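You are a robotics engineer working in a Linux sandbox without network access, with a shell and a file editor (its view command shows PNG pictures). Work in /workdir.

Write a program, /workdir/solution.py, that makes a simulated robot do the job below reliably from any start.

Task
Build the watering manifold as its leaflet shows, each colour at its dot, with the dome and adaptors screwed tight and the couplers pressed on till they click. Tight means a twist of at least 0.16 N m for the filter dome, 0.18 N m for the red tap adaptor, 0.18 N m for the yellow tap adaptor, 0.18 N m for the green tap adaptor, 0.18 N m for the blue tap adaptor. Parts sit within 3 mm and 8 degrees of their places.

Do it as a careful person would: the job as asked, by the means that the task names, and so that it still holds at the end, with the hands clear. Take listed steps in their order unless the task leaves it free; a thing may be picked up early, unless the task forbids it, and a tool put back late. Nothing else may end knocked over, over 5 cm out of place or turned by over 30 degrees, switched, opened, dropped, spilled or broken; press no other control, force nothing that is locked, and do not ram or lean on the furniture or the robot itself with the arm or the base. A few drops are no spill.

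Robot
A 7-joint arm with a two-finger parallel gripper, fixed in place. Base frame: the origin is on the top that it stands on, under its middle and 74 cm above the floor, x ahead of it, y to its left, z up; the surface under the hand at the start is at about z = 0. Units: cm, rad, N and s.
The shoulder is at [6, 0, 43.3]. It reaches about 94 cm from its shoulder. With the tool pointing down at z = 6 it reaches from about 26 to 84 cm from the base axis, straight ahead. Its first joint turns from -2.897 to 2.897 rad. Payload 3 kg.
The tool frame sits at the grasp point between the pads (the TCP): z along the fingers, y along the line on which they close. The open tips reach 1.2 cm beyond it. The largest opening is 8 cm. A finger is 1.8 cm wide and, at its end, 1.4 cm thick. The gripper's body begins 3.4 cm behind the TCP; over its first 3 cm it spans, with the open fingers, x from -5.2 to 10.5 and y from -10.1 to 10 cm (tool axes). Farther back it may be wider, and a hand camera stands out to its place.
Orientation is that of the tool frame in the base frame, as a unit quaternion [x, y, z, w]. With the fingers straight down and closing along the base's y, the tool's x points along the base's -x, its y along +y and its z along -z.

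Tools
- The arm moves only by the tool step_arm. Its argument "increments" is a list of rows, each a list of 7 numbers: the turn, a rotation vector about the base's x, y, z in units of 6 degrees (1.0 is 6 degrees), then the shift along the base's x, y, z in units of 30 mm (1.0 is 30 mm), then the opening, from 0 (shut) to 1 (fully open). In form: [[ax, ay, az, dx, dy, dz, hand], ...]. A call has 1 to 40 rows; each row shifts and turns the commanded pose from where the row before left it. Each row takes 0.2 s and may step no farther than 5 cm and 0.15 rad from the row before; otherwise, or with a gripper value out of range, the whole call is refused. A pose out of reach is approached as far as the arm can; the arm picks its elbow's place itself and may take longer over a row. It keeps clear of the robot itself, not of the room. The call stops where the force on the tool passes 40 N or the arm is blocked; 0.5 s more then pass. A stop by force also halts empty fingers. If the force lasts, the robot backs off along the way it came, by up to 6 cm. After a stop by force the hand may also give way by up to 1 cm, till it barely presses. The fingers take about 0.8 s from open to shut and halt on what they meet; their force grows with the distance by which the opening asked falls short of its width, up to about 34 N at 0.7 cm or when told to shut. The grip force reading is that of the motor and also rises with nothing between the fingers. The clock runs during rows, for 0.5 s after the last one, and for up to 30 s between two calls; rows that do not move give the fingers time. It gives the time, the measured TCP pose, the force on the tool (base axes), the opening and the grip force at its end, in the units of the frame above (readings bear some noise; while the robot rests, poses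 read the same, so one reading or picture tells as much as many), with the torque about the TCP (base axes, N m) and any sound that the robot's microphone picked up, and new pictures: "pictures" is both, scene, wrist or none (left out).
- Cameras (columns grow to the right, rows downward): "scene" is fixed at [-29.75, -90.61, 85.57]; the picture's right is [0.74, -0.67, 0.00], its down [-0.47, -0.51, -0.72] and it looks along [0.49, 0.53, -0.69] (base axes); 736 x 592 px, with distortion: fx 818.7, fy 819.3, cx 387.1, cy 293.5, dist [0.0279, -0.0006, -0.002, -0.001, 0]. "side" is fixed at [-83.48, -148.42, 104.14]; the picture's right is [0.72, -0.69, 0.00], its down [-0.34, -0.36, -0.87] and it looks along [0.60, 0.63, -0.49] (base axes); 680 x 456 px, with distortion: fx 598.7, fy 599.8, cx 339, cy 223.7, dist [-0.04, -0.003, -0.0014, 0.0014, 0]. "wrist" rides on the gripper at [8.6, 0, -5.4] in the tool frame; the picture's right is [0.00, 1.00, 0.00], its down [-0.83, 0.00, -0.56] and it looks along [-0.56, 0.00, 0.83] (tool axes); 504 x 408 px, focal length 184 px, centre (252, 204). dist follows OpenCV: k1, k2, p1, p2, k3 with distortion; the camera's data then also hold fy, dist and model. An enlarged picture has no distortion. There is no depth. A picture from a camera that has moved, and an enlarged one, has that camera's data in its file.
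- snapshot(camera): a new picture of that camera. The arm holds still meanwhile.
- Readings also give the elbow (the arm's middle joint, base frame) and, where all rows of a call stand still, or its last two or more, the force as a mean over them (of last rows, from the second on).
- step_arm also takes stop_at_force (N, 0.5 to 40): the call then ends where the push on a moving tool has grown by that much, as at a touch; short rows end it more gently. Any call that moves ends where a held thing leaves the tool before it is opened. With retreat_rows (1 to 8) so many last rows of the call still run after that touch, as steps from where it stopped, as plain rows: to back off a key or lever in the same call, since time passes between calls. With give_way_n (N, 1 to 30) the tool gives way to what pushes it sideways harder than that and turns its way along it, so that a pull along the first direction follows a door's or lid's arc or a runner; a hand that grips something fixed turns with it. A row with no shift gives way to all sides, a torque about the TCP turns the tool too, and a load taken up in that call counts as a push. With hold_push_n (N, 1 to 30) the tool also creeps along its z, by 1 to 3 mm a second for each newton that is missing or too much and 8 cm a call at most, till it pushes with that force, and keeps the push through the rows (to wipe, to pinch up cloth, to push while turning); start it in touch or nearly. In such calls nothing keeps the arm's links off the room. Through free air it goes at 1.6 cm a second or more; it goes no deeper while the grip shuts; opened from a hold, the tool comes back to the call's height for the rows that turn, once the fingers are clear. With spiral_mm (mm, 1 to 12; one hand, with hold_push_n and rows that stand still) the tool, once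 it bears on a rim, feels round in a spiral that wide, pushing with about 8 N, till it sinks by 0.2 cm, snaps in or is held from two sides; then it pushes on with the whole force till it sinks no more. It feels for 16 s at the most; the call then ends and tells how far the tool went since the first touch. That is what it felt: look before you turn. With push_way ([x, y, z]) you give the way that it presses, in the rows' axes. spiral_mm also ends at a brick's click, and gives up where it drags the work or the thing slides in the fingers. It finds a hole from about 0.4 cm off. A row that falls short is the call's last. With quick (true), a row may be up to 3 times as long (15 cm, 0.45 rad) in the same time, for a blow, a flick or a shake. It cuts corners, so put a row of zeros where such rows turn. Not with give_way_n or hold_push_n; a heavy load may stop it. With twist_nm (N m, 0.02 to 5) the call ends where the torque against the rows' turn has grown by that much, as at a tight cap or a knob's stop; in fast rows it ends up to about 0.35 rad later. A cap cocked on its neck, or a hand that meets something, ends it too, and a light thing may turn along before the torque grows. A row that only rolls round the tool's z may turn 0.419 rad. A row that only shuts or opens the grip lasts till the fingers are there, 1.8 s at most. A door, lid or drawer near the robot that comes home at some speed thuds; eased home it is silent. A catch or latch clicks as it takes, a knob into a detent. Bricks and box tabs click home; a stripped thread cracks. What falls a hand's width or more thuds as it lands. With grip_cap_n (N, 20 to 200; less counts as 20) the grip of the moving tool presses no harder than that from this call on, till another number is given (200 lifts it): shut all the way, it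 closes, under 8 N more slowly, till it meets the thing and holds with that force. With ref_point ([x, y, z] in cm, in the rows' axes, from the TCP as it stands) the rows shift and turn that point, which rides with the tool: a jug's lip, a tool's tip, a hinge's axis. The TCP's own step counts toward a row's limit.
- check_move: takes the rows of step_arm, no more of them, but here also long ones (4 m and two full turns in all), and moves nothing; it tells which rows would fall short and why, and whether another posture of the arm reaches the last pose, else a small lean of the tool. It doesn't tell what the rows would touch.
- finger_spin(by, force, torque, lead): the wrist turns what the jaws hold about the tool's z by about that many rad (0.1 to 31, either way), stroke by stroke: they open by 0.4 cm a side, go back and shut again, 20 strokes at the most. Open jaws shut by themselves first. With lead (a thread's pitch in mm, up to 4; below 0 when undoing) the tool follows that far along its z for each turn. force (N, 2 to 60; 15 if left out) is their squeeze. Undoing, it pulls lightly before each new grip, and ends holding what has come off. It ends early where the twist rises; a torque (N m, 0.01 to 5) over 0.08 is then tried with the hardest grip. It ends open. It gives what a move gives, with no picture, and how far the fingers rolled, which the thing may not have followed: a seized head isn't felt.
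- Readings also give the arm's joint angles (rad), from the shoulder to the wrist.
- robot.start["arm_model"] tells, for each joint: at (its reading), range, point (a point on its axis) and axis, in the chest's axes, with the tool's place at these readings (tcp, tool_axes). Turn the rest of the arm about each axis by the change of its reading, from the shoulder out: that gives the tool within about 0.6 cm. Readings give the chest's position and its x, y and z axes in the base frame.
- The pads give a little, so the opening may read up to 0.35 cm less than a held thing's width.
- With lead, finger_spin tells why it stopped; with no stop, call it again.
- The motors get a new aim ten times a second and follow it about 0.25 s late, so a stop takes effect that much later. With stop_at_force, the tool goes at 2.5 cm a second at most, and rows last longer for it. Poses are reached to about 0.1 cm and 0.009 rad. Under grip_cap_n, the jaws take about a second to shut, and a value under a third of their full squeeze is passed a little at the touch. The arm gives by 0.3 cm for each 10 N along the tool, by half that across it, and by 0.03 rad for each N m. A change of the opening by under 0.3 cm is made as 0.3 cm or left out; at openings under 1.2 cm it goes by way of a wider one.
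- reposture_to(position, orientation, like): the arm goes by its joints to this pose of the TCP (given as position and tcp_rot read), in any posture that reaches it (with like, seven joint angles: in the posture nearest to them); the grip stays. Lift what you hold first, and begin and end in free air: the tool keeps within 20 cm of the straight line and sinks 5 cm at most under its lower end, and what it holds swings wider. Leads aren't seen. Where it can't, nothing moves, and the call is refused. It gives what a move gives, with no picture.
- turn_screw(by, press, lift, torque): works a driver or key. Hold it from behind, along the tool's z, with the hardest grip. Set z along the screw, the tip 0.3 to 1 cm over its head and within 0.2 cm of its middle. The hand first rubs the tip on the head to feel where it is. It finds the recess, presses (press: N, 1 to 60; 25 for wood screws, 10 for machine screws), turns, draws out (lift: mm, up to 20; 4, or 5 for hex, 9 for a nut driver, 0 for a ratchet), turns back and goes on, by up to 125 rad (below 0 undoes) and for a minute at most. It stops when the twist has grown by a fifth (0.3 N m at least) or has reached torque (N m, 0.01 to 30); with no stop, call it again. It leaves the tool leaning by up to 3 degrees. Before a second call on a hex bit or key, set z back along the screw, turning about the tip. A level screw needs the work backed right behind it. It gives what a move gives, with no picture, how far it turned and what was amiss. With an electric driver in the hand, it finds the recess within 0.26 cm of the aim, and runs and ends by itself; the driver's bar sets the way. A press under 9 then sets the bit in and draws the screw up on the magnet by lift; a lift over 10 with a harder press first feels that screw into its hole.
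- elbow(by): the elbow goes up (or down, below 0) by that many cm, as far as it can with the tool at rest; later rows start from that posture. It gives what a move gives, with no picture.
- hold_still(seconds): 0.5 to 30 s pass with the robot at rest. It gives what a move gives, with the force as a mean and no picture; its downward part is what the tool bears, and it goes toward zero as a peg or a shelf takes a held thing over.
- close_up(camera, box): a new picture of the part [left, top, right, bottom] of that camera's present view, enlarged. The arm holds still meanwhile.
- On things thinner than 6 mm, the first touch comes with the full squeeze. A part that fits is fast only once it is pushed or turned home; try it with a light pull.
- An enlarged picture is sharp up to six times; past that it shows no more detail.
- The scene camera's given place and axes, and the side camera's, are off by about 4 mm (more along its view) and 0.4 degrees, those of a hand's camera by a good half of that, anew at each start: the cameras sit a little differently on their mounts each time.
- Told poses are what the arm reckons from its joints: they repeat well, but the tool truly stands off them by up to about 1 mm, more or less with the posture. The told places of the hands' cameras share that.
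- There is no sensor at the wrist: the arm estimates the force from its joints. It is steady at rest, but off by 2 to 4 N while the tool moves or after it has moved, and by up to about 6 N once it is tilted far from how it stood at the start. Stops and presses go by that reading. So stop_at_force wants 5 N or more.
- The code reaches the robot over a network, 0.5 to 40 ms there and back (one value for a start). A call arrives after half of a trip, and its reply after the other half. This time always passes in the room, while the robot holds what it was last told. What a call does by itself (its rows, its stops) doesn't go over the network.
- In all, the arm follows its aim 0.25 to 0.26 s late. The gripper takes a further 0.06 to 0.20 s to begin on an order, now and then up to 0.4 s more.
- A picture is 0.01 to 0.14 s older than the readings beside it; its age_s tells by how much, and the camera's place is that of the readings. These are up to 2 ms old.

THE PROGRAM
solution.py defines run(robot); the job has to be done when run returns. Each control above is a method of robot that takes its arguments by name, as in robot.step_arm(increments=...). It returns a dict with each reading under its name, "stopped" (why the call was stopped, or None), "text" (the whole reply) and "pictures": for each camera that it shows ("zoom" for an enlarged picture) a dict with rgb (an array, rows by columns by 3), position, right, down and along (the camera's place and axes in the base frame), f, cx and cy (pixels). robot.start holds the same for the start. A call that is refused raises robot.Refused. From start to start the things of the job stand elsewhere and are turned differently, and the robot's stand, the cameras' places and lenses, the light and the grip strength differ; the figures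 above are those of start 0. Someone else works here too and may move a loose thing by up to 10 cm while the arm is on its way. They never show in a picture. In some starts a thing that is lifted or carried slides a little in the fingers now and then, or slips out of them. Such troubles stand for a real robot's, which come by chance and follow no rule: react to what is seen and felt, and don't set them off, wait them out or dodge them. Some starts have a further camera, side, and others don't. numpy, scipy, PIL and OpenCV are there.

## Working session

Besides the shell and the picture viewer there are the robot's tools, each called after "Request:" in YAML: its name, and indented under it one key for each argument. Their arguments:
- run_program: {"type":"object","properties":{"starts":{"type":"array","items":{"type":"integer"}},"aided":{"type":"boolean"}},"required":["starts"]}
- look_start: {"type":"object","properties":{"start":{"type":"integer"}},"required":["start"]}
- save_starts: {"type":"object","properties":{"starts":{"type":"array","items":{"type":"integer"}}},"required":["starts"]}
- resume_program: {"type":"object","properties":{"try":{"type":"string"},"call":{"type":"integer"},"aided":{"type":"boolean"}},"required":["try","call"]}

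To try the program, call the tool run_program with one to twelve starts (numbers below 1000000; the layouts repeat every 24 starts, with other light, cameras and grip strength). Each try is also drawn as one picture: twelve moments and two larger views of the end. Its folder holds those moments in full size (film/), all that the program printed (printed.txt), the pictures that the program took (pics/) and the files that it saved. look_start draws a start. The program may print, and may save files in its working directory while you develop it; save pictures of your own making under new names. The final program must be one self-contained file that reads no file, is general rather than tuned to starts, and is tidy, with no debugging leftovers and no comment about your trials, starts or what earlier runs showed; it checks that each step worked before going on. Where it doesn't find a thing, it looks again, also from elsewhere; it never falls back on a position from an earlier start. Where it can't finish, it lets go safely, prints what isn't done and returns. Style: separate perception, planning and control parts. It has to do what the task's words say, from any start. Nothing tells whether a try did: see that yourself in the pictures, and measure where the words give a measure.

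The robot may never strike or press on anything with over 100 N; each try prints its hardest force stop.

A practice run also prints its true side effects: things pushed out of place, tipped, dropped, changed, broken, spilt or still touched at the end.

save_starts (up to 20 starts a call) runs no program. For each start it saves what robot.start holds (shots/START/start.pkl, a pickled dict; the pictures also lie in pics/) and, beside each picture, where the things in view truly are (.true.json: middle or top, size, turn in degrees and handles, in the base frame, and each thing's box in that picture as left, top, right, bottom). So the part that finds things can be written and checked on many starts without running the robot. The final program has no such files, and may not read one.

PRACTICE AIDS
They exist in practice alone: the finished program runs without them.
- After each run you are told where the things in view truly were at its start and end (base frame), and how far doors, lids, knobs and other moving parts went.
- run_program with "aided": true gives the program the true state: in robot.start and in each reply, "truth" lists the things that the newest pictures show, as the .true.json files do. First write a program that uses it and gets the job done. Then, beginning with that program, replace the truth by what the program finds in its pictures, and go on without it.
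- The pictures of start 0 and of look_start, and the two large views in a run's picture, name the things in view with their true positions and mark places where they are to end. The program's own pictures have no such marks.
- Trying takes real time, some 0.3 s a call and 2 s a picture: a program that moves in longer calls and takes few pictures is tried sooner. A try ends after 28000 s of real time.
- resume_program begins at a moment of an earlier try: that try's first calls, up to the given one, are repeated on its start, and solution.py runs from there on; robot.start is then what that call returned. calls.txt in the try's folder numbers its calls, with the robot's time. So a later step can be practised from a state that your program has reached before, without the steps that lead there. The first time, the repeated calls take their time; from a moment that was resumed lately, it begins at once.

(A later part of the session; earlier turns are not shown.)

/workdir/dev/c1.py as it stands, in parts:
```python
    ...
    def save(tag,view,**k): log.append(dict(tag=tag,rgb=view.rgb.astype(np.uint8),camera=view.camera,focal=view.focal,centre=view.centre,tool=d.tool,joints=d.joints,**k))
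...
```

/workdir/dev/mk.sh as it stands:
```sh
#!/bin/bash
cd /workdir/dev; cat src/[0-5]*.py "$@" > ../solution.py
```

```bash
cd /workdir/dev; cat dbg.py; cat lib.sh; cat sum.sh; cat src/30_arm.py src/31_paths.py
```

```text
# ---- development harness ----
import pickle, time, traceback
np.set_printoptions(precision=2, suppress=True, linewidth=200)
LIMIT=3600; LOG=[]; NOW={'hand':None,'truth':[]}
def say(*a):
    h=NOW['hand']; line='%6.1f '%(h.reply['time_s'] if h else 0)+' '.join(str(x) for x in a)
    with open('trace.txt','a') as f: f.write(line+'\n')
def short(p): return '%s %s %s t%d m%.2f'%(p.colour or '',p.shape.name.split()[-1],p.middle,round(np.degrees(p.tilt)),p.match)
def true_near(p,middle=None):
    m=p.middle if middle is None else middle
    T=[t for t in NOW['truth'] if p.shape.name in t['name'] and (p.colour or '') in t['name']]
    return min(T,key=lambda t:np.linalg.norm(t['centre']-m),default=None)
def wrap(owner,name,after=None,before=None):
    old=getattr(owner,name) if not isinstance(owner,dict) else owner[name]
    def new(*a,**k):
        if before: before(*a,**k)
        try: r=old(*a,**k)
        except Trouble as e:
            if not getattr(e,'said',0): e.said=1; say('TROUBLE in',name,':',e,'| tool',NOW['hand'].tool[:3,3],'w',NOW['hand'].width)
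            raise
        if after: after(r,*a,**k)
        return r
    if isinstance(owner,dict): owner[name]=new
    else: setattr(owner,name,new)
def keep(tag,view,**k):
    v=replace(view,rgb=cv2.imencode('.jpg',view.rgb.astype(np.uint8),[1,97,cv2.IMWRITE_JPEG_SAMPLING_FACTOR,cv2.IMWRITE_JPEG_SAMPLING_FACTOR_444])[1]).__dict__
    LOG.append(dict(tag=tag,view=v,t=NOW['hand'].reply['time_s'],truth=NOW['truth'],**k)); return len(LOG)-1
def pd(p): return dict(shape=p.shape.name,colour=p.colour,pose=p.pose,match=p.match)
def sd(S): return [(s.pose,s.half,s.margin) for s in S]
def a_identify(r,view,target,stances,colour,solids,likely=Z):
    n=keep('identify',view,likely=likely,target=target,stances=[(s.name,a,b) for s,a,b in stances],shapes=list(dict.fromkeys(s[0].name for s in stances)),colour=colour,solids=sd(solids),level=stances[0][2],part=pd(r)); t=true_near(r)
    say('  #%d %s'%(n,'identify' if len(stances)<12 else 'LEANING'),short(r),'d%.0f'%np.linalg.norm(view.eye-target),('err %s tilt %d dyaw %.0f'%(r.middle-t['centre'],t['tilt'],np.degrees(wrapped(np.arctan2(r.axis[1],r.axis[0])-np.radians(t['yaw'])))*(5<t['tilt']<175))) if t else '')
def pitch_of(p): return np.degrees(np.arctan2(p.axis[0],-p.axis[2]))
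def a_inhand(r,view,tool,held,opening,grey):
    n=keep('hand',view,tool=tool,held=pd(held),opening=opening,grey=grey,part=pd(r)); t=true_near(r,carry(tool,r.middle))
    say('  #%d in hand'%n,'thought',held.middle,'seen',r.middle-held.middle,'pitch %.1f m%.2f w%.2f'%(pitch_of(r),r.match,opening),('true %s tilt %d'%(carry(inverse(tool),t['centre'])-held.middle,t['tilt'])) if t else '')
def a_seat(r,view,part,solids,grey):
    n=keep('seat',view,nominal=pd(part),solids=sd(solids),grey=grey,part=pd(r)); t=true_near(r)
    say('  #%d on seat'%n,r.middle-part.middle,'m%.2f'%r.match,('true %s tilt %d'%(t['centre']-part.middle,t['tilt'])) if t else '')
G=globals()
wrap(Scout,'views_of_dots',lambda r,s,d: say('  #%d..'%[keep('cal',v,manifold=s.world.manifold) for pair in r for v in pair][0],'dots from',d,[len(find_dots(c,s.world.manifold,0.8)) for w,c in r]))
wrap(G,'identify',a_identify); wrap(G,'fit_in_hand',a_inhand); wrap(G,'fit_on_seat',a_seat)
wrap(G,'fit_manifold',lambda r,m,v,s: say('  manifold',r[0][:3,3],'%.2f'%np.degrees(yaw_of(r[0])),'n',len(s),'misfit %.3f'%r[1]))
wrap(G,'fit_camera_error',lambda r,m,v,s: say('  calibrated',r[0][:3,3],'%.2f'%np.degrees(yaw_of(r[0])),'n',list(map(len,s)),'misfit %.3f'%r[2],r[1][:3,3]))
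wrap(Overview,'spots',lambda r,o: say('  #%d overview'%keep('overview',o.view,manifold=o.world.manifold,bench=o.world.bench),len(r),'spots'))
wrap(Scout,'learn_bench',lambda r,s: say('  bench',s.world.bench[:2,3],'%.1f'%np.degrees(yaw_of(s.world.bench)),[(np.array(t['centre'][:2])-carry(s.world.bench,(0,9.5,0))[:2],t['yaw']) for t in NOW['truth'] if t['name']=='leaflet']))
wrap(Scout,'survey',lambda r,s: say('survey:',len(s.world.loose),'parts; block',bool(s.world.block)))
wrap(Scout,'look_round',before=lambda s,p,side=None: say(' look round',p))
wrap(Scout,'check_manifold',lambda r,s,sh: r>0.15 and say('  manifold moved %.2f'%r))
wrap(Builder,'fill',lambda r,s,seat: say('DONE',seat),lambda s,seat: say('SEAT',seat))
wrap(Builder,'next_move',lambda r,s,seat: say(' move',short(r.part),'open',r.opening,'skew %.0f'%np.degrees(np.arcsin(abs(r.pick.tool[:3,1]@r.part.axis))),'z',r.pick.tool[:3,2],'cost %.1f'%r.pick.cost,*(('to',r.place.tool[:3,3],'%.1f'%r.place.cost) if r.place else ())))
wrap(Builder,'pick',lambda r,s,m: say(' picked' if r else ' NOT AS PLANNED','w',s.hand.width))
wrap(Hand,'touch',lambda r,s,g,expected=0: (r>0 or expected>0.3) and say('  touch left %.2f'%r,'at',s.tool[:3,3],'lateral',(s.tool[:3,3]-g[:3,3])[:2]))
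wrap(Hand,'feel_for_bore',lambda r,s,mm: say('  SPIRAL',mm,s.tool[:3,3],str(s.reply['stopped'])[:40],s.force))
wrap(Hand,'press',lambda r,s,until: say('  pressed',s.tool[:3,3],s.sounds))
wrap(Hand,'shove',lambda r,s: say('  SHOVE',s.tool[:3,3],s.sounds))
TW=[]
wrap(Driver,'roll',lambda r,s,*a,**k: TW.append(s.twist))
def a_screw(r,s,home,seat): say('  screwed',r,'free',np.array(TW[:12]),'then',np.array(TW[12:]),'force',s.force); TW.clear()
wrap(Hand,'screw',a_screw)
wrap(Hand,'resists_pull',lambda r,s: say('  PULL',r))
for n in ('set_down','approach','lower','fasten','recover','free_hand','put_away','reach_for','fetch'): wrap(Builder,n)
wrap(Hand,'travel')
def a_note(r,s,reply,aim=None):
    NOW['hand']=s
    st=reply.get('stopped')
    if reply['time_s']>LIMIT: raise KeyError('time guard')
    if st and 'as much as was asked' not in st: 'it sank' in st or say('  STOP',st[:110],s.tool[:3,3],s.joints)
    if reply.get('heard') and 'snap' not in str(reply['heard']): say('  HEARD',reply['heard'])
wrap(Driver,'note',a_note)
class Spy:
    def __init__(s,r): s.r=r; s.start=r.start; s.Refused=r.Refused
    def __getattr__(s,n):
        f=getattr(s.r,n)
        def g(*a,**k):
            try: r=f(*a,**k)
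            except s.r.Refused as e: say('  REFUSED',n,str(e)[:90]); raise
            if r.get('pictures') and 'truth' in r: NOW['truth']=r['truth']
            return r
        return g
plain_run=run
def run(robot):
    t0=time.time()
    try: plain_run(Spy(robot))
    except Exception: say(traceback.format_exc()); print(traceback.format_exc()[-1200:])
    finally:
        pickle.dump(LOG,open('log.pkl','wb')); say('real %.0f s'%(time.time()-t0))

#!/bin/bash
cd /workdir/dev; cat src/*.py > lib.py
#!/bin/bash
for d in /workdir/runs/$1*; do echo "== $(basename $d) spirals $(grep -c SPIRAL $d/trace.txt) $(tail -1 $d/trace.txt)"; grep "TROUBLE\|STOP\|HEARD\|REFUSED\|NOT AS\|moved\|SHOVE\|PULL\|screwed False" $d/trace.txt | sed -e 's/stopped in row//' -e 's/the force on the tool passed its limit at/F/' -e 's/(the readings are from after the stop); the[a-z ]*//' | cut -c1-140 | head -${2:-30}; done
# ======================================================================================
# Planning: the arm's kinematics and what it may touch
# ======================================================================================

SHOULDER = np.array([6.0, 0.0, 43.3])
UPPER_ARM = np.array([8.25, 0.0, 31.6])
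FOREARM = np.array([-8.25, 0.0, 38.4])
WRIST_TO_TCP = np.array([-8.8, 0.0, 20.7])
JOINT_AXES = (Z, Y, Z, Y, Z, Y, Z)
FULL_OPENING = 8.0

# Spheres that cover the links: (link, joint they are measured from, offset, radius).
LINK_SPHERES = (
    [(2, 0, (0, 0, z), 6.5) for z in (12, 19, 26)]
    + [(2, 1, (0, y, 0), 6.5) for y in (-5, 5)]
    + [(4, 2, (0, 0, z), 6.2) for z in (-31, -25, -19)]
    + [(4, 2, (0, y, z), 4.2) for y in (-6, 6) for z in (-14, -8)]
    + [(5, 2, (0, y, 0), 5.2) for y in (-6, 0, 6)]
    + [(5, 2, (-8.8, 0, z), 4.8) for z in (-4, 0, 4, 7.5)]
    + [(5, 2, (-4.4, y, 0), 4.5) for y in (-2, 2)])
LINK_RADII = np.array([sphere[3] for sphere in LINK_SPHERES])
OUTER_LINKS = np.array([sphere[1] == 2 and sphere[2][2] > -15 for sphere in LINK_SPHERES])

STAND = [box(pose(), (-19.8, -13.3, 6.8), (14.5, 22.2, 10.0)),
         post(pose(), 12.5, 0.0, 7.0),
         post(pose(), 4.0, 10.0, 150.0, x=-16.0, y=18.0)]
TRUNK = [box(pose(), (-10.0, -9.5, 10.0), (8.0, 9.5, 22.0)),
         post(pose(), 7.3, 10.0, 32.0, x=SHOULDER[0]),
         post(pose(), 11.5, 33.0, 50.0, x=SHOULDER[0])]
BODY = STAND + TRUNK
YOKE = box(pose(), (0, -5.5, 0), (0, 5.5, 0), margin=9.8)   # about the shoulder; it turns with the first joint


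def forward(joints):
    """The links' rotations, the places of shoulder, elbow and wrist, and the tool's pose."""
    joints = np.asarray(joints, float)
    rotations = [spin(Z, joints[..., 0])]
    for i in range(1, 7):
        rotations.append(rotations[-1] @ spin(JOINT_AXES[i], joints[..., i]))
    elbow = SHOULDER + rotations[2] @ UPPER_ARM
    wrist = elbow + rotations[3] @ FOREARM
    return rotations, (SHOULDER, elbow, wrist), pose(rotations[6], wrist + rotations[5] @ WRIST_TO_TCP)


def tool_pose(joints):
    return forward(joints)[2]


def postures(tools, rolls):
    """Joint angles for n tool poses and m angles of the last joint: (n, 4 m, 7), nan where none."""
    last = np.broadcast_to(rolls, (len(tools), np.shape(rolls)[-1]))
    link6 = tools[:, None, :3, :3] @ spin(Z, -last)
    reach = tools[:, None, :3, 3] - link6 @ WRIST_TO_TCP - SHOULDER
    upper, fore = np.linalg.norm(UPPER_ARM), np.linalg.norm(FOREARM)
    kink = np.arctan2(UPPER_ARM[0], UPPER_ARM[2]) - np.arctan2(FOREARM[0], FOREARM[2])
    in6 = np.einsum('nmij,nmi->nmj', link6, reach)
    found = []
    with np.errstate(invalid='ignore'):
        q4 = kink + np.arccos((np.sum(reach ** 2, axis=-1) - upper ** 2 - fore ** 2) / (2 * upper * fore))
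        in4 = spin(Y, -q4) @ UPPER_ARM + FOREARM
        swing = np.arccos(in4[..., 2] / np.hypot(in6[..., 0], in6[..., 2]))
    for side in (1, -1):
        q6 = wrapped(side * swing - np.arctan2(in6[..., 0], in6[..., 2]))
        in5 = (spin(Y, q6) @ in6[..., None])[..., 0]
        q5 = wrapped(np.arctan2(0, in4[..., 0]) - np.arctan2(in5[..., 1], in5[..., 0]))
        link3 = link6 @ spin(Y, -q6) @ spin(Z, -q5) @ spin(Y, -q4)
        for lean in (1, -1):
            q1 = np.arctan2(lean * link3[..., 1, 2], lean * link3[..., 0, 2])
            q2 = lean * np.arccos(np.clip(link3[..., 2, 2], -1, 1))
            q3 = np.arctan2(lean * link3[..., 2, 1], -lean * link3[..., 2, 0])
            found.append(np.stack([q1, q2, q3, q4, q5, q6, last], axis=-1))
    return np.concatenate(found, axis=1)


def lattice(low, high, step):
    """Points on the faces of a box."""
    axes = [np.linspace(a, b, max(2, int(np.ceil((b - a) / step)) + 1)) for a, b in zip(low, high)]
    points = np.array(list(product(*axes)))
    return points[(np.isclose(points, low) | np.isclose(points, high)).any(axis=1)]


@cache
def hand_pieces(opening):
    """The two fingers, the palm, and the fittings and camera beside it, as point sets in the tool frame."""
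    tip = lattice((-0.95, 0, -0.55), (0.95, 1.45, 1.2), 0.9)
    shank = [lattice((-1.0, y, z), (1.0, y + 0.8, z), 1.0) for y, z in ((1.2, -1.4), (1.8, -2.3), (1.8, -3.2))]
    finger = np.vstack([tip, *shank]) + (0, opening / 2, 0)
    palm = np.vstack([lattice((-1.9, -10.1, -3.4), (1.9, 10.1, -3.4), 1.05)]
                     + [lattice((-x, -10.2, z), (x, 10.2, z), 1.9) for x, z in ((2.25, -5.5), (2.55, -8), (2.85, -11))])
    camera = carry(pose(spin(Y, -0.6), (9.3, 0, -6.65)), lattice((-1.3,) * 3, (1.3,) * 3, 1.3))
    return [finger, finger * (1, -1, 1), palm, camera,
            lattice((-5.2, -2.0, -8.3), (-2.9, 2.0, -4.5), 1.35),
            np.linspace((3.0, 0, -9.0), (8.0, 0, -6.8), 5),
            lattice((-3.5, -9.0, -15.0), (3.5, 10.4, -11.5), 3.3)]


def clearance(points, solids, radii=0.0):
    """The least distance from each of n point clouds (n, m, 3) to the solids."""
    least = np.full(len(points), np.inf)
    middle = points.mean(axis=1)
    spread = np.max(np.linalg.norm(points - middle[:, None], axis=-1) + radii, axis=1)
    for solid in solids:
        near = solid.distance(middle) - spread < np.minimum(least, 6.0)
        if near.any():
            least[near] = np.minimum(least[near], (solid.distance(points[near]) - radii).min(axis=1))
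    return np.minimum(least, 6.0)


def cramped(room, enough=2.0):
    """What it costs to have so little room."""
    return 3 * np.square(1 - np.minimum(room, enough) / enough)


def hand_clearance(tools, opening, solids):
    """The least distance from the hand to the solids, for a stack of tool poses of any shape."""
    flat = tools.reshape(-1, 4, 4)
    gaps = [clearance(carry(flat, piece), solids) for piece in hand_pieces(opening)]
    return np.min(gaps, axis=0).reshape(tools.shape[:-2])


def hand_solids(tool, opening):
    """The fingers and the palm, as things that hide what lies behind them."""
    fingers = [((-0.95, 0, -0.55), (0.95, 1.45, 1.2)), ((-1.05, 0.3, -3.4), (1.05, 2.6, -0.55))]
    return [box(tool, (-2.0, -10.2, -6.0), (2.0, 10.2, -3.4))] + [
        box(tool @ pose(spin(Z, side)) @ pose(position=(0, opening / 2, 0)), low, high, margin=0.05)
        for side in (0, np.pi) for low, high in fingers]


def link_centres(joints):
    rotations, anchors, _ = forward(joints)
    return np.stack([anchors[joint] + rotations[link] @ np.array(offset, float)
                     for link, joint, offset, _ in LINK_SPHERES], axis=-2)


def arm_clearance(joints, solids):
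    centres = link_centres(joints)
    outer, radii = centres[:, OUTER_LINKS], LINK_RADII[OUTER_LINKS]
    return np.min([clearance(centres, solids + STAND + [BENCH_TOP], LINK_RADII), clearance(outer, TRUNK, radii),
                   clearance((outer - SHOULDER) @ spin(Z, joints[:, 0]), [YOKE], radii)], axis=0)


class Kinematics:
    """Chooses postures for tool poses and finds free ways between postures."""

    LIMIT_MARGIN = 0.07
    ARM_MARGIN = 1.0

    def __init__(self, arm_model):
        self.low, self.high = np.array(arm_model['range'], float).T

    def strain(self, joints):
        """How awkward a posture is; infinite beyond the joints' ends."""
        room = np.minimum(joints - self.low, self.high - joints) - self.LIMIT_MARGIN
        cost = (np.sum(np.square(np.maximum(0.35 - room, 0) / 0.28), axis=-1)
                + 0.25 * joints[..., 2] ** 2 + 0.3 * joints[..., 4] ** 2
                + 6 * np.maximum(-0.45 - joints[..., 1], 0) + 2 * np.maximum(0.9 - joints[..., 3], 0))
        with np.errstate(invalid='ignore'):
            return np.where((room > 0).all(axis=-1) & (joints[..., 3] > 0.62), cost, np.inf)

    def solve(self, strokes, solids, near=None, pull=0.15, roll=0.0):
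        """The best postures along each stroke of tool poses (n, k, 4, 4), and their cost.

        They leave the last joint room to roll on by `roll`."""
        count, length = strokes.shape[:2]
        rolls = np.arange(self.low[6], self.high[6] - roll, 0.06)
        joints = postures(strokes.reshape(-1, 4, 4), rolls).reshape(count, length, 4 * len(rolls), 7).swapaxes(1, 2)
        cost = self.strain(joints).max(axis=2)
        if length > 1:
            cost = cost + 3 * np.maximum(np.abs(np.diff(joints, axis=2)).max(axis=(2, 3)) - 0.35, 0)
        if near is not None:
            cost = cost + pull * np.linalg.norm(joints[:, :, 0] - near, axis=-1)
        cost = np.nan_to_num(cost, nan=np.inf, posinf=np.inf)
        best, best_cost = np.zeros((count, length, 7)), np.full(count, np.inf)
        for choice in np.argsort(cost, axis=1).T[:24:2]:
            rows = np.flatnonzero(cost[np.arange(count), choice] < best_cost)
            if not len(rows):
                break
            tried = joints[rows, choice[rows]]
            room = arm_clearance(tried.reshape(-1, 7), solids).reshape(-1, length).min(axis=1)
            total = cost[rows, choice[rows]] + np.where(room > self.ARM_MARGIN, 1.5 * cramped(room, 5.5), np.inf)
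            better = total < best_cost[rows]
            best[rows[better]], best_cost[rows[better]] = tried[better], total[better]
        return best, best_cost

    def leg_is_free(self, start, goal, solids, layer, opening, load):
        """Whether the straight way between two postures keeps clear, easing off near its ends."""
        joints = np.linspace(start, goal, int(np.abs(goal - start).max() / 0.03) + 3)
        tools = tool_pose(joints)
        from_start, to_goal = (np.linalg.norm(tools[:, :3, 3] - end[:3, 3], axis=1) for end in tools[[0, -1]])

        def keeps(gap, wanted, rise=0.15):
            eased = np.minimum(gap[0] + rise * from_start, gap[-1] + rise * to_goal) - 0.25
            return (gap >= np.minimum(wanted, eased)).all()

        return (keeps(hand_clearance(tools, opening, [layer]), 1.0, 0.05) and keeps(arm_clearance(joints, solids), 1.5)
                and keeps(hand_clearance(tools, opening, solids + BODY), 2.0)
                and (load is None or keeps(clearance(carry(tools, load), solids + BODY + [layer]), 2.0)))

    def raised(self, joints, height, solids, inward=0.0):
        """A posture near the given one with the tool at a height, and drawn in towards the shoulder."""
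        tool = tool_pose(joints)
        outward = (tool[:3, 3] - SHOULDER) * (1, 1, 0)
        radius = np.linalg.norm(outward)
        goal = shifted(tool, max(height - tool[2, 3], 0) * Z + inward * (38 - radius) * unit(outward))
        return self.nearest(joints, goal, solids)

    def nearest(self, joints, tool, solids):
        """A posture for a pose of the tool, near the given one; or None."""
        found, cost = self.solve(tool[None, None], solids, near=joints, pull=3.0)
        return found[0, 0] if np.isfinite(cost[0]) else None

    def way(self, start, goal, solids, layer, opening, load=None):
        """Postures that lead from start to goal, as low as the things on the bench allow; or None."""
        def free(a, b):
            return self.leg_is_free(a, b, solids, layer, opening, load)

        def roomy(joints):
            return (joints is not None and np.isfinite(self.strain(joints))
                    and hand_clearance(tool_pose(joints), opening, solids + BODY + [layer]) > 1.0
                    and arm_clearance(joints[None], solids)[0] > self.ARM_MARGIN)

        if free(start, goal):
            return [goal]
        trees = [[start]], [[goal]]
        for side, via in self.vias(start, goal, solids):
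            if not roomy(via):
                continue
            branches = sorted(trees[side], key=lambda branch: self.length(branch + [via]))
            branch = next((branch + [via] for branch in branches[:5] if free(branch[-1], via)), None)
            if branch is None:
                continue
            trees[side].append(branch)
            for way in sorted((branch + other[::-1] for other in trees[1 - side]), key=self.length)[:5]:
                if free(via, way[len(branch)]):
                    return way[::1 - 2 * side][1:]
        return None

    def vias(self, start, goal, solids):
        """Postures to go by, each with the end (0 or 1) that it is tried from: above the ends, then anywhere."""
        for height, inward in product((6.5, 8, 10, 13, 16, 21, 27, 34, 42), (0.0, 0.6)):
            yield from enumerate(self.raised(end, height, solids, inward) for end in (start, goal))
            yield 0, self.raised((start + goal) / 2, height, solids, inward)
        chance = np.random.default_rng(0)
        for count in range(400):
            via = start + chance.uniform(-0.1, 1.1, 7) * (goal - start) + chance.normal(0, 0.15 + count / 800, 7)
            yield count % 2, via

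    @staticmethod
    def length(way):
        return np.linalg.norm(np.diff(way, axis=0), axis=1).sum()
```

```bash
cd /workdir; tail -n 130 runs/032_start16/calls.txt | cut -c1-150
```

```text
291 521.9 s reposture_to
292 522.6 s step_arm
293 522.7 s snapshot
294 522.8 s close_up
295 524.0 s close_up
296 529.5 s close_up
297 541.9 s step_arm
298 542.6 s step_arm
299 543.4 s reposture_to
300 544.1 s step_arm
301 544.2 s snapshot
302 544.3 s close_up
303 545.5 s close_up
304 551.1 s close_up
305 563.2 s step_arm
306 563.9 s step_arm
307 564.7 s reposture_to
308 565.4 s step_arm
309 565.4 s snapshot
310 565.6 s close_up
311 566.8 s close_up
312 572.7 s close_up
313 578.5 s close_up
314 591.4 s step_arm
315 592.1 s step_arm
316 592.9 s reposture_to
317 593.6 s step_arm
318 593.6 s snapshot
319 593.8 s close_up
320 595.1 s close_up
321 601.2 s close_up
322 607.2 s close_up
323 611.8 s close_up
324 617.6 s close_up
325 623.2 s close_up
326 628.6 s close_up
327 634.2 s close_up
328 645.8 s step_arm
329 646.5 s step_arm
330 647.3 s reposture_to
331 648.0 s step_arm
332 648.1 s snapshot
333 648.2 s close_up
334 649.4 s close_up
335 655.0 s close_up
336 660.4 s close_up
337 666.0 s close_up
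338 671.5 s close_up
339 684.2 s step_arm
340 685.0 s step_arm
341 685.8 s reposture_to
342 686.5 s step_arm
343 686.5 s snapshot
344 686.7 s close_up
345 687.9 s close_up
346 693.6 s close_up
347 706.6 s step_arm
348 707.4 s step_arm
349 708.2 s reposture_to
350 708.9 s step_arm
351 708.9 s snapshot
352 709.1 s close_up
353 710.3 s close_up
354 716.1 s close_up
355 721.3 s close_up
356 727.1 s close_up
357 733.1 s close_up
358 746.8 s step_arm
359 747.5 s step_arm
360 748.3 s reposture_to
361 749.0 s step_arm
362 749.0 s snapshot
363 749.2 s close_up
364 750.4 s close_up
365 756.5 s close_up
366 762.7 s close_up
367 776.2 s step_arm
368 776.9 s step_arm
369 777.8 s reposture_to
370 778.5 s step_arm
371 778.5 s snapshot
372 778.7 s close_up
373 780.0 s close_up
374 785.8 s close_up
375 799.4 s step_arm
376 800.2 s step_arm
377 801.0 s reposture_to
378 801.7 s step_arm
379 801.7 s snapshot
380 801.9 s close_up
381 803.1 s close_up
382 809.3 s close_up
383 822.3 s step_arm
384 823.0 s step_arm
385 823.9 s reposture_to
386 824.6 s step_arm
387 824.6 s snapshot
388 824.8 s close_up
389 826.0 s close_up
390 832.1 s close_up
391 845.5 s step_arm
392 846.3 s step_arm
393 847.1 s reposture_to
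394 847.8 s step_arm
395 847.8 s snapshot
396 848.0 s close_up
397 849.4 s close_up
398 855.8 s close_up
399 860.8 s close_up
400 867.1 s close_up
401 880.7 s step_arm
402 881.4 s step_arm
403 882.2 s reposture_to
404 882.9 s step_arm
405 882.9 s snapshot
406 883.1 s close_up
407 884.5 s close_up
408 890.6 s close_up
409 896.7 s close_up
410 903.0 s close_up
411 916.8 s step_arm
412 917.5 s step_arm
413 920.0 s reposture_to
414 922.3 s reposture_to
415 923.0 s step_arm
416 923.0 s snapshot
417 923.1 s close_up
418 932.4 s step_arm
419 933.1 s step_arm
420 933.9 s step_arm
```

```bash
cd /workdir/dev; ./mk.sh dbg.py; ls *.py; cat logs.py | head -40
```

```text
base.py
c1.py
cal0.py
dbg.py
dims.py
drop.py
e1.py
e10.py
e2.py
e3.py
e4.py
e5.py
e6.py
e7.py
e8.py
e9.py
ev.py
evh.py
lib.py
lib0.py
logs.py
montage.py
off.py
old29.py
p1.py
p2.py
p3.py
p4.py
p5.py
p6.py
p7.py
p8.py
p9.py
p9b.py
pic.py
solution_032.py
stop2.py
stop_ref.py
sub.py
t10.py
t11.py
t12.py
t13.py
t14.py
t15.py
t16.py
t17.py
t18.py
t19.py
t2.py
t20.py
t21.py
t22.py
t23.py
t24.py
t25.py
t26.py
t27.py
t28.py
t29.py
t3.py
t30.py
t31.py
t32.py
t33.py
t34.py
t35.py
t40.py
t41.py
t42.py
t43.py
t44.py
t45.py
t46.py
t47.py
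t48.py
t49.py
t5.py
t50.py
t51.py
t52.py
t53.py
t54.py
t55.py
t6.py
t60.py
t61.py
t62.py
t63.py
t64.py
t65.py
t66.py
t67.py
t7.py
t8.py
t9.py
t_kin.py
truths.py
unused.py
xbase.py
from off import *
SH={s.name:s for s in (SCREEN,DOME,INSERT,ADAPTOR,COUPLER)}
def part_of(d): return Part(SH[d['shape']],d['colour'],d['pose'],d['match'])
def solids_of(l): return [Solid(*s) for s in l['solids']]
def read(run):
    L=pickle.load(open(sorted(glob.glob(f'/workdir/runs/{run}*/log.pkl'),key=len)[0] if '/' not in run else run,'rb'))
    for l in L:
        if isinstance(l.get('view'),dict): l['raw']=l.pop('view')
    return L
def view_of(l):
    v=dict(l['raw']); v['rgb']=cv2.imdecode(v['rgb'],1).astype(np.float32); return View(**v)
def show(l,size=300,radius=None,part=None,lines=True):
    v=view_of(l); p=part or part_of(l['part'])
    if l['tag']=='hand' and part is None: p=replace(p,pose=l['tool']@p.pose)
    r=radius or p.shape.length*0.75
    if lines: return draw(v,p,size,r)
    return np.nan_to_num(v.patch(p.middle,r,size/2/r).rgb).clip(0,255).astype(np.uint8)
if __name__=='__main__':
    import sys
    L=read(sys.argv[1]); N=[int(a) for a in sys.argv[2:]]
    sheet([show(L[n],280,lines=k) for k in (False,True) for n in N],min(len(N),7),'m1.png')
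```

Request:
run_program:
  starts: [16]
  aided: true

```text
start 16: the program ran to its end; ended at 662 s after 381 calls; force stops 0; side effects: none; picture: runs/033_start16/film.png
truly, at the start (base frame, cm): watering manifold middle [39.5, -35.4, 3.8], turned -92.0 degrees; filter screen middle [41.8, -9.9, 3.0], turned -179.0 degrees; flow insert middle [24.9, -64.9, 1.3], turned -176.0 degrees; flow insert middle [17.4, -44.8, 1.3], turned 22.0 degrees; flow insert middle [56.8, -60.7, 1.3], turned 165.0 degrees; flow insert middle [44.0, -57.0, 1.3], turned 51.0 degrees; filter dome middle [25.7, -1.0, 2.4], turned -17.0 degrees; red tap adaptor middle [26.4, -10.2, 1.6], turned -136.0 degrees; red hose coupler middle [22.6, -54.5, 1.5], turned 162.0 degrees; yellow tap adaptor middle [11.7, -26.2, 1.6], turned 14.0 degrees; yellow hose coupler middle [23.8, -34.4, 1.5], turned 91.0 degrees; green tap adaptor middle [12.2, -17.4, 1.6], turned 32.0 degrees; green hose coupler middle [18.9, -69.5, 1.5], turned -177.0 degrees; blue tap adaptor middle [28.8, -25.7, 1.6], turned 116.0 degrees; blue hose coupler middle [23.4, -46.9, 1.5], turned -66.0 degrees; insert block middle [34.5, -61.3, 0.9], turned -90.0 degrees
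truly, at the end (base frame, cm): watering manifold middle [39.5, -35.3, 3.8], turned -92.0 degrees; filter screen middle [40.0, -21.9, 9.0], turned 105.0 degrees; flow insert middle [39.3, -42.4, 7.6], turned -86.0 degrees; flow insert middle [39.8, -29.4, 7.6], turned 142.0 degrees; flow insert middle [56.8, -60.7, 1.3], turned 165.0 degrees; flow insert middle [39.5, -35.9, 7.6], turned 80.0 degrees; filter dome middle [40.0, -21.9, 9.5], turned 133.0 degrees; red tap adaptor middle [26.4, -10.2, 1.6], turned -136.0 degrees; red hose coupler middle [22.6, -54.5, 1.5], turned 162.0 degrees; yellow tap adaptor middle [11.7, -26.2, 1.6], turned 14.0 degrees; yellow hose coupler middle [23.8, -34.4, 1.5], turned 91.0 degrees; green tap adaptor middle [12.2, -17.4, 1.6], turned 32.0 degrees; green hose coupler middle [18.9, -69.5, 1.5], turned -177.0 degrees; blue tap adaptor middle [28.8, -25.7, 1.6], turned 116.0 degrees; blue hose coupler middle [23.4, -46.9, 1.5], turned -66.0 degrees; insert block middle [34.5, -61.3, 0.9], turned -90.0 degrees
Stopped, because outlet 4 flow insert: the part cannot be grasped. Not done: outlet 4 flow insert, red tap adaptor, yellow tap adaptor, green tap adaptor, blue tap adaptor, red hose coupler, yellow hose coupler, green hose coupler, blue hose coupler.
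```

```bash
cd /workdir/dev; ./mk.sh; cat ../runs/033_start16/trace.txt | cut -c1-190 | head -150; cat off.py
```

```text
  16.7   #0.. dots from 22 [4, 4, 4, 4]
  16.7   calibrated [ 39.54 -35.42   0.  ] -91.43 n [4, 4, 4, 3] misfit 0.014 [-0.02  0.16  0.33]
  27.7   bench [ 48.34 -35.54] -90.9 []
  32.5   #8 overview 8 spots
  32.5   #9 identify red adaptor [ 26.23 -10.28   1.6 ] t90 m0.84 d39 err [-0.17 -0.08  0.  ] tilt 90 dyaw -5
  32.5   #10 identify yellow adaptor [ 11.37 -26.36   1.6 ] t90 m0.83 d49 err [-0.33 -0.16  0.  ] tilt 90 dyaw -5
  32.5   #11 identify yellow coupler [ 23.56 -34.62   1.5 ] t90 m0.67 d44 err [-0.24 -0.22  0.  ] tilt 90 dyaw 1
  32.5   #12 identify green adaptor [ 11.84 -17.5    1.6 ] t90 m0.68 d48 err [-0.36 -0.1   0.  ] tilt 90 dyaw -5
  32.5   #13 identify blue adaptor [ 28.68 -25.78   1.6 ] t90 m0.78 d38 err [-0.12 -0.08  0.  ] tilt 90 dyaw -4
  32.5   #14 identify  dome [25.46 -1.07  2.4 ] t90 m0.77 d42 err [-0.24 -0.07 -0.  ] tilt 90 dyaw -0
  32.5   #15 identify  insert [ 26.31 -34.48   1.09] t116 m-0.05 d40 err [ 8.91 10.32 -0.21] tilt 0 dyaw -0
  32.5   #16 identify  screen [ 41.69 -10.02   3.  ] t0 m0.60 d34 err [-0.11 -0.12  0.  ] tilt 0 dyaw 0
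  80.4   #17 overview 10 spots
  80.4   #18 identify blue coupler [ 23.32 -47.1    1.5 ] t90 m0.74 d47 err [-0.08 -0.2   0.  ] tilt 90 dyaw -0
  80.4   #19 identify  insert [ 17.34 -45.01   1.25] t0 m0.56 d48 err [-0.06 -0.21 -0.05] tilt 0 dyaw -0
  95.3   #20 overview 17 spots
  95.3   #21 identify red coupler [ 22.53 -54.45   1.5 ] t90 m0.77 d39 err [-0.07  0.05  0.  ] tilt 90 dyaw 0
  95.3   #22 identify yellow coupler [ 28.84 -54.93   3.34] t115 m-0.12 d44 err [  5.04 -20.53   1.84] tilt 90 dyaw 2
  95.3   #23 identify yellow adaptor [ 31.24 -57.78   3.3 ] t110 m-0.03 d46 err [ 19.54 -31.58   1.7 ] tilt 90 dyaw 170
  95.3   #24 identify yellow coupler [ 31.32 -58.25   3.34] t115 m-0.09 d45 err [  7.52 -23.85   1.84] tilt 90 dyaw -122
  95.3   #25 identify yellow adaptor [ 33.18 -58.01   3.3 ] t110 m-0.02 d47 err [ 21.48 -31.81   1.7 ] tilt 90 dyaw 177
  95.3   #26 identify yellow adaptor [ 33.05 -58.01   3.3 ] t110 m-0.07 d47 err [ 21.35 -31.81   1.7 ] tilt 90 dyaw 177
  95.3   #27 identify yellow adaptor [ 34.21 -62.4    3.3 ] t110 m-0.05 d49 err [ 22.51 -36.2    1.7 ] tilt 90 dyaw -30
  95.3   #28 identify green coupler [ 18.85 -69.5    1.5 ] t90 m0.55 d45 err [-0.05 -0.    0.  ] tilt 90 dyaw 1
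  95.3   #29 identify  insert [ 24.87 -64.96   1.25] t0 m0.65 d44 err [-0.03 -0.06 -0.05] tilt 0 dyaw 0
  95.3   #30 identify  insert [ 43.98 -56.95   1.25] t0 m0.62 d51 err [-0.02  0.05 -0.05] tilt 0 dyaw -0
 153.4   #31 overview 17 spots
 153.4   #32 identify yellow coupler [ 31.27 -58.78   3.34] t115 m0.00 d42 err [  7.47 -24.38   1.84] tilt 90 dyaw -86
 153.4   #33 identify yellow adaptor [ 33.14 -63.84   3.3 ] t110 m-0.01 d42 err [ 21.44 -37.64   1.7 ] tilt 90 dyaw 167
 153.4   #34 identify yellow coupler [ 31.23 -58.67   3.34] t115 m-0.02 d42 err [  7.43 -24.27   1.84] tilt 90 dyaw -78
 153.4   #35 identify yellow adaptor [ 34.12 -63.85   3.3 ] t110 m-0.06 d42 err [ 22.42 -37.65   1.7 ] tilt 90 dyaw -15
 153.4   #36 identify yellow coupler [ 31.26 -58.78   3.34] t115 m0.01 d44 err [  7.46 -24.38   1.84] tilt 90 dyaw -86
 153.4   #37 identify yellow coupler [ 31.28 -58.76   3.34] t115 m-0.04 d44 err [  7.48 -24.36   1.84] tilt 90 dyaw -85
 153.4   #38 identify yellow coupler [ 29.56 -64.     4.8 ] t0 m-0.27 d43 err [  5.76 -29.6    3.3 ] tilt 90 dyaw -91
 153.4   #39 identify yellow coupler [ 37.66 -58.24   4.8 ] t0 m-0.25 d45 err [ 13.86 -23.84   3.3 ] tilt 90 dyaw -91
 153.4   #40 identify yellow adaptor [ 33.14 -63.84   3.3 ] t110 m-0.04 d45 err [ 21.44 -37.64   1.7 ] tilt 90 dyaw 167
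 206.5   #41 overview 13 spots
 206.5   #42 identify yellow adaptor [ 35.51 -59.02   3.3 ] t110 m0.04 d33 err [ 23.81 -32.82   1.7 ] tilt 90 dyaw 166
 206.5   #43 identify yellow adaptor [ 35.5  -59.03   3.3 ] t110 m-0.01 d33 err [ 23.8  -32.83   1.7 ] tilt 90 dyaw 167
 206.5   #44 identify yellow adaptor [ 35.5  -59.03   3.3 ] t110 m0.00 d34 err [ 23.8  -32.83   1.7 ] tilt 90 dyaw 167
 206.5   #45 identify  insert [ 56.75 -60.66   1.25] t0 m0.65 d44 err [-0.05  0.04 -0.05] tilt 0 dyaw -0
 206.5 survey: 14 parts; block True
 206.5 SEAT filter screen
 206.5  move  screen [ 41.69 -10.02   3.  ] t0 m0.60 open 4.5 skew 0 z [ 0.  0. -1.] cost 0.5
 234.1   #46 identify  screen [41.76 -9.94  3.  ] t0 m0.62 d16 err [-0.04 -0.04  0.  ] tilt 0 dyaw 0
 243.1  picked w 2.5
 250.8   manifold [ 39.54 -35.4    0.05] -91.51 n 4 misfit 0.019
 250.8   #47 in hand thought [-0.01  0.    2.17] seen [0. 0. 0.] pitch 0.1 m0.58 w2.50 true [-0.09  0.01 -0.04] tilt 0
 254.8   touch left 0.41 at [ 39.91 -21.93  11.13] lateral [ 0.02 -0.03]
 256.8   #48 on seat [-0.04 -0.09 -0.01] m0.58 true [ 0.   -0.1  -0.05] tilt 0
 256.8 DONE filter screen
 256.8 SEAT filter dome
 256.8  move  dome [25.46 -1.07  2.4 ] t90 m0.77 open 6.8 skew 0 z [-0.71  0.09 -0.7 ] cost 1.9 to [44.45  3.1   4.77] 3.0
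 263.9   #49 identify  dome [25.61 -1.08  2.4 ] t90 m0.75 d17 err [-0.09 -0.08 -0.  ] tilt 90 dyaw -0
 272.1  picked w 4.7
 285.0   touch left 0.82 at [44.42  3.04  4.79] lateral [-0.03 -0.06]
 287.2  move  dome [44.41  3.45  3.2 ] t0 m0.75 open 6.8 skew 0 z [ 0.  0. -1.] cost 0.4
 293.2   #50 identify  dome [44.33  3.44  3.2 ] t0 m0.60 d16 err [-0.07  0.04 -0.  ] tilt 0 dyaw 0
 301.9  picked w 4.73
 315.4   manifold [ 39.54 -35.41   0.02] -91.43 n 4 misfit 0.012
 315.4   #51 in hand thought [-0.05 -0.    1.78] seen [0. 0. 0.] pitch -0.0 m0.43 w4.73 true [-0.02 -0.06 -0.05] tilt 0
 320.6   touch left 0.98 at [ 39.84 -21.86  11.78] lateral [-0.    0.03]
 387.5   STOP stopped in row 6: the torque grew by the amount asked; the commanded pose is now the measured one [ 39.87 -21.86  11.33] [-0.15  0.42 -0.27  2.61  0.72  0.16  0.71]
 403.0   screwed True free [ 0.05 -0.02  0.02  0.14 -0.15 -0.01  0.06  0.12  0.01 -0.01 -0.02  0.12] then [0.54 0.54 0.53 0.52 0.82 0.51 0.42 0.73 0.63] force [0.9 4.9 1.1]
 406.0   #52 on seat [-0.03  0.11  0.03] m0.59 true [ 0.12  0.12 -0.02] tilt 0
 406.0 DONE filter dome
 406.0 SEAT outlet 1 flow insert
 406.0  move  insert [ 17.34 -45.01   1.25] t0 m0.56 open 4.2 skew 0 z [ 0.  0. -1.] cost 0.3
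 410.9   #53 identify  insert [ 17.3  -44.79   1.25] t0 m0.59 d16 err [-0.1   0.01 -0.05] tilt 0 dyaw -0
 418.5  picked w 1.19
 426.1   manifold [ 39.53 -35.35   0.02] -91.86 n 4 misfit 0.006
 426.1   #54 in hand thought [-0.02 -0.    1.69] seen [0. 0. 0.] pitch 0.2 m0.36 w1.19 true [ 0.14 -0.05 -0.05] tilt 0
 430.2   touch left 0.82 at [ 39.81 -29.43   9.62] lateral [ 0.1  -0.08]
 434.1   pressed [ 39.81 -29.43   9.62] 
 444.2   pressed [ 39.82 -29.48   9.09] 
 446.6   #55 on seat [-0.07 -0.04  0.08] m0.61 true [ 0.07 -0.04 -0.02] tilt 0
 446.6 DONE outlet 1 flow insert
 446.6 SEAT outlet 2 flow insert
 446.6  move  insert [ 43.98 -56.95   1.25] t0 m0.62 open 4.2 skew 0 z [ 0.  0. -1.] cost 1.3
 454.9   #56 identify  insert [ 43.89 -56.98   1.25] t0 m0.64 d16 err [-0.11  0.02 -0.05] tilt 0 dyaw -0
 463.2  picked w 1.19
 471.7   manifold [ 39.55 -35.35   0.03] -91.85 n 4 misfit 0.005
 471.7   #57 in hand thought [-0.01 -0.    1.72] seen [0. 0. 0.] pitch 0.2 m0.44 w1.19 true [ 0.06  0.   -0.06] tilt 0
 475.9   touch left 0.82 at [ 39.54 -35.9    9.67] lateral [ 0.01 -0.05]
 479.7   pressed [ 39.54 -35.91   9.61] 
 490.4   pressed [ 39.55 -35.94   9.04] 
 492.9   #58 on seat [-0.09  0.    0.11] m0.48 true [-0.03 -0.05 -0.03] tilt 0
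 492.9 DONE outlet 2 flow insert
 492.9 SEAT outlet 3 flow insert
 492.9  move  insert [ 24.87 -64.96   1.25] t0 m0.65 open 4.2 skew 0 z [ 0.  0. -1.] cost 0.2
 502.3   #59 identify  insert [ 24.77 -64.94   1.25] t0 m0.66 d16 err [-0.13 -0.04 -0.05] tilt 0 dyaw 0
 510.4  picked w 1.16
 517.9   manifold [ 39.5  -35.36   0.01] -91.82 n 4 misfit 0.009
 517.9   #60 in hand thought [0.04 0.   1.68] seen [0. 0. 0.] pitch 0.0 m0.36 w1.15 true [ 0.05  0.   -0.  ] tilt 0
 522.0   touch left 0.83 at [ 39.35 -42.44   9.62] lateral [ 0.05 -0.05]
 525.8   pressed [ 39.35 -42.44   9.62] 
 537.6   pressed [ 39.38 -42.53   9.07] 
 540.1   #61 on seat [-0.07 -0.05  0.07] m0.59 true [ 0.02 -0.04 -0.01] tilt 0
 540.1 DONE outlet 3 flow insert
 540.1 SEAT outlet 4 flow insert
 540.1 TROUBLE in next_move : the part cannot be grasped | tool [ 39.32 -42.49  18.85] w 3.05
 547.6  look round [ 56.75 -60.66   1.25]
 550.5   #62 identify  insert [ 56.76 -60.72   1.25] t0 m0.71 d30 err [-0.04 -0.02 -0.05] tilt 0 dyaw -0
 550.5   #63 overview 1 spots
 550.5 SEAT outlet 4 flow insert
 550.5 TROUBLE in next_move : the part cannot be grasped | tool [ 54.06 -60.71  26.53] w 3.05
 559.1  look round [ 56.76 -60.72   1.25]
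 560.6   #64 identify  insert [ 56.73 -60.73   1.25] t0 m0.70 d30 err [-0.07 -0.03 -0.05] tilt 0 dyaw -0
 560.6   #65 overview 1 spots
 560.6 SEAT outlet 4 flow insert
 560.6 TROUBLE in next_move : the part cannot be grasped | tool [ 54.09 -60.78  26.53] w 3.05
 569.5  look round [ 56.73 -60.73   1.25]
 571.4   #66 identify  insert [ 56.74 -60.71   1.25] t0 m0.69 d30 err [-0.06 -0.01 -0.05] tilt 0 dyaw -0
 571.4   #67 overview 1 spots
 571.4 SEAT outlet 4 flow insert
 571.4 TROUBLE in next_move : the part cannot be grasped | tool [ 48.13 -60.81  20.64] w 3.05
 580.5  look round [ 56.74 -60.71   1.25]
 582.0   #68 identify  insert [ 56.73 -60.71   1.25] t0 m0.68 d30 err [-0.07 -0.01 -0.05] tilt 0 dyaw -0
 582.0   #69 overview 1 spots
 582.0 SEAT outlet 4 flow insert
 582.0 TROUBLE in next_move : the part cannot be grasped | tool [ 48.14 -60.81  20.64] w 3.05
 591.3  look round [ 56.73 -60.71   1.25]
 593.1   #70 identify  insert [ 56.74 -60.74   1.25] t0 m0.69 d30 err [-0.06 -0.04 -0.05] tilt 0 dyaw -0
 593.1   #71 overview 1 spots
 593.1 SEAT outlet 4 flow insert
 593.1 TROUBLE in next_move : the part cannot be grasped | tool [ 54.05 -60.77  26.49] w 3.05
 602.6  look round [ 56.74 -60.74   1.25]
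 604.9   #72 identify  insert [ 56.76 -60.72   1.25] t0 m0.73 d37 err [-0.04 -0.02 -0.05] tilt 0 dyaw -0
 604.9   #73 overview 6 spots
 604.9   #74 identify yellow coupler [ 37.55 -58.66   4.8 ] t0 m-0.29 d38 err [ 13.75 -24.26   3.3 ] tilt 90 dyaw -91
 604.9   #75 identify yellow coupler [ 37.93 -58.61   4.8 ] t0 m-0.19 d37 err [ 14.13 -24.21   3.3 ] tilt 90 dyaw -91
 604.9   #76 identify yellow coupler [ 37.91 -58.58   4.8 ] t0 m-0.21 d37 err [ 14.11 -24.18   3.3 ] tilt 90 dyaw -91
 604.9 SEAT outlet 4 flow insert
 604.9 TROUBLE in next_move : the part cannot be grasped | tool [ 53.27 -62.8   30.83] w 3.05
 631.6  look round [ 56.76 -60.72   1.25]
 633.8   #77 identify  insert [ 56.78 -60.69   1.25] t0 m0.68 d30 err [-0.02  0.01 -0.05] tilt 0 dyaw -0
 633.8   #78 overview 1 spots
 633.8 SEAT outlet 4 flow insert
 633.8 TROUBLE in next_move : the part cannot be grasped | tool [ 48.13 -60.75  20.61] w 3.05
 643.1  look round [ 56.78 -60.69   1.25]
 645.3   #79 identify  insert [ 56.73 -60.69   1.25] t0 m0.70 d30 err [-0.07  0.01 -0.05] tilt 0 dyaw -0
 645.3   #80 overview 2 spots
 645.3   #81 identify yellow coupler [ 39.67 -59.46   3.3 ] t90 m-0.11 d27 err [ 15.87 -25.06   1.8 ] tilt 90 dyaw -91
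 645.3 SEAT outlet 4 flow insert
 645.3 TROUBLE in next_move : the part cannot be grasped | tool [ 49.34 -65.04  20.65] w 3.05
 662.1 real 689 s
from lib import *
import pickle,glob,time
from PIL import Image
np.set_printoptions(precision=2,suppress=True,linewidth=200)
def load(path):
    D=pickle.load(open(path,'rb'))
    for l in D['log']: l['view']=View(l['rgb'].astype(np.float32),l['camera'],l['focal'],l['centre'],clear_rows=250 if l['tag'] in('cal','survey','last') else np.inf)
    return D
def calibrate(D,tag='calzoom'):
    V=[l['view'] for l in D['log'] if l['tag']==tag]
    M=find_manifold(V[:1]); S=[(v,n,p) for v in V for n,c,p in find_dots(v,M,0.8)]
    M,E,err=fit_manifold(M,S,True); return M,E,err,len(S)
def draw(view,part,size=300,radius=4.5):
    p=view.patch(part.middle,radius,size/2/radius); im=np.ascontiguousarray(np.nan_to_num(p.rgb).clip(0,255).astype(np.uint8))
    pts,_,w=Sketch(part.shape,part.pose,p.eye).edges()
    for u in p.project(carry(part.pose,pts)):
        cv2.circle(im,tuple(np.round((u-.5)*16).astype(int)),12,(255,0,255),-1,cv2.LINE_AA,4)
    cv2.putText(im,'%s %d %.2f'%(part.shape.name[-7:],round(np.degrees(part.tilt)),part.match),(3,14),0,.5,(0,0,0),3);cv2.putText(im,'%s %d %.2f'%(part.shape.name[-7:],round(np.degrees(part.tilt)),part.match),(3,14),0,.5,(255,255,255))
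    return im
def sheet(ims,cols,out):
    h=max(i.shape[0] for i in ims); w=max(i.shape[1] for i in ims); m=np.zeros((h*((len(ims)+cols-1)//cols),w*cols,3),np.uint8)
    for k,i in enumerate(ims): m[k//cols*h:k//cols*h+i.shape[0],k%cols*w:k%cols*w+i.shape[1]]=i
    Image.fromarray(m).save(out)
def kinds(name):
    c=name.split()[0]
    if c in COLOURS: return (ADAPTOR,COUPLER),c
    return (SCREEN,DOME,INSERT),None
```

```bash
cd /workdir; ls runs/032_start16/film runs/032_start16/pics | head -40; ls runs/032_start16/pics | tail -20; sed -n 1,40p dev/p9.py; python - <<'E'
import pickle,glob
print(glob.glob('/workdir/shots/*')[:30])
E
```

```text
runs/032_start16/film:
00_0s.png
01_30s.png
02_53s.png
03_99s.png
04_155s.png
05_201s.png
06_289s.png
07_361s.png
08_498s.png
09_707s.png
10_799s.png
11_934s.png

runs/032_start16/pics:
000_scene.json
000_scene.png
000_side.json
000_side.png
000_wrist.json
000_wrist.png
004_wrist.json
004_wrist.png
005_zoom.json
005_zoom.png
009_wrist.json
009_wrist.png
010_zoom.json
010_zoom.png
015_wrist.json
015_wrist.png
016_zoom.json
016_zoom.png
020_wrist.json
020_wrist.png
021_zoom.json
021_zoom.png
022_scene.json
022_scene.png
023_side.json
449_zoom.json
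449_zoom.png
450_zoom.json
450_zoom.png
455_wrist.json
455_wrist.png
456_zoom.json
456_zoom.png
457_zoom.json
457_zoom.png
458_zoom.json
458_zoom.png
460_zoom.json
460_zoom.png
461_zoom.json
461_zoom.png
467_wrist.json
467_wrist.png
468_zoom.json
468_zoom.png
from sub import sub
# the held part is brought onto its seat with the hand turned as planned
sub('src/58_job.py','''        home = pose(visit.tool[:3, :3] @ DOWN, self.world.on_seat(seat).pose[:3, 3])
        grip = home @ pose(DOWN, seat.shape.hold * Z)
        hand.sounds = ''
        if seat.filled:
            self.reach_for(seat, grip, visit.hover[2, 3])
        else:
            hand.held = self.scout.in_hand()
            self.lower(seat, home @ inverse(hand.held.pose), visit.hover[2, 3])
            grip = grip @ pose(position=(inverse(grip) @ hand.tool)[1, 3] * Y)
        fast = self.fasten(seat, grip)
        hand.let_go(release_for(seat.shape))
        hand.rise(visit.hover[2, 3] + 1)
        if self.scout.height_over_seat(seat) > 0.35 or not fast:
''','''        home, hover = self.world.on_seat(seat).pose[:3, 3], visit.hover[2, 3]
        grip = pose(visit.tool[:3, :3], home + seat.shape.hold * Z)
        hand.sounds = ''
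        if seat.filled:
            self.reach_for(seat, grip, hover)
        else:
            hand.held = self.scout.in_hand()
            self.lower(seat, standing_at(home, hand.held, grip), hover)
            grip = grip @ pose(position=(inverse(grip) @ hand.tool)[1, 3] * Y)
        fast = self.fasten(seat, grip)
        hand.let_go(release_for(seat.shape))
        hand.rise(hover + 1)
        if not fast or self.scout.height_over_seat(seat) > 0.7:
''')
sub('src/32_plans.py','''def side_grasps(part):''','''def standing_at(place, held, tool):
    """The pose, turned as little as may be from the given one, in which the tool stands a held part on a place."""
    turn = tool[:3, :3] @ spin(Y, -np.arctan2(held.axis[0], -held.axis[2]))
    return pose(turn, place - turn @ held.pose[:3, 3])


def side_grasps(part):''')
sub('src/55_scout.py','''        """How far above its home the part on a seat is seen to be."""''','''        """How far above its home the part on a seat is seen to be; 0 if it cannot be made out."""''')
sub('src/55_scout.py','''        if seen.match < 0.25:
            seat.filled = False
            raise Trouble('the part is not on its seat')
['/workdir/shots/3', '/workdir/shots/33', '/workdir/shots/8', '/workdir/shots/5', '/workdir/shots/35', '/workdir/shots/26', '/workdir/shots/27', '/workdir/shots/9', '/workdir/shots/48', '/workdir/shots/2', '/workdir/shots/11', '/workdir/shots/25', '/workdir/shots/13', '/workdir/shots/6', '/workdir/shots/29', '/workdir/shots/30', '/workdir/shots/53', '/workdir/shots/49', '/workdir/shots/24', '/workdir/shots/51', '/workdir/shots/36', '/workdir/shots/52', '/workdir/shots/7', '/workdir/shots/0', '/workdir/shots/31', '/workdir/shots/10', '/workdir/shots/32', '/workdir/shots/37', '/workdir/shots/12', '/workdir/shots/50']
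```

```bash
cd /workdir/dev; python - <<'E'
from PIL import Image
a=Image.open('/workdir/runs/032_start16/film/06_289s.png'); print(a.size)
s=Image.open('/workdir/runs/032_start16/pics/022_scene.png'); print(s.size)
W,H=a.size
c=a.crop((int(W*.5),int(H*.15),W,int(H*.95))); c=c.resize((c.width*2,c.height*2),Image.LANCZOS)
import glob
ws=sorted(glob.glob('/workdir/runs/032_start16/pics/*_wrist.png'))
ims=[Image.open(w) for w in ws[-14:-1:4]]
m=Image.new('RGB',(c.width+1008,max(c.height,816)))
m.paste(c,(0,0))
for i,im in enumerate(ims): m.paste(im,(c.width+504*(i%2),408*(i//2)))
m.save('m1.png')
E
```

```text
(640, 400)
(736, 592)
```

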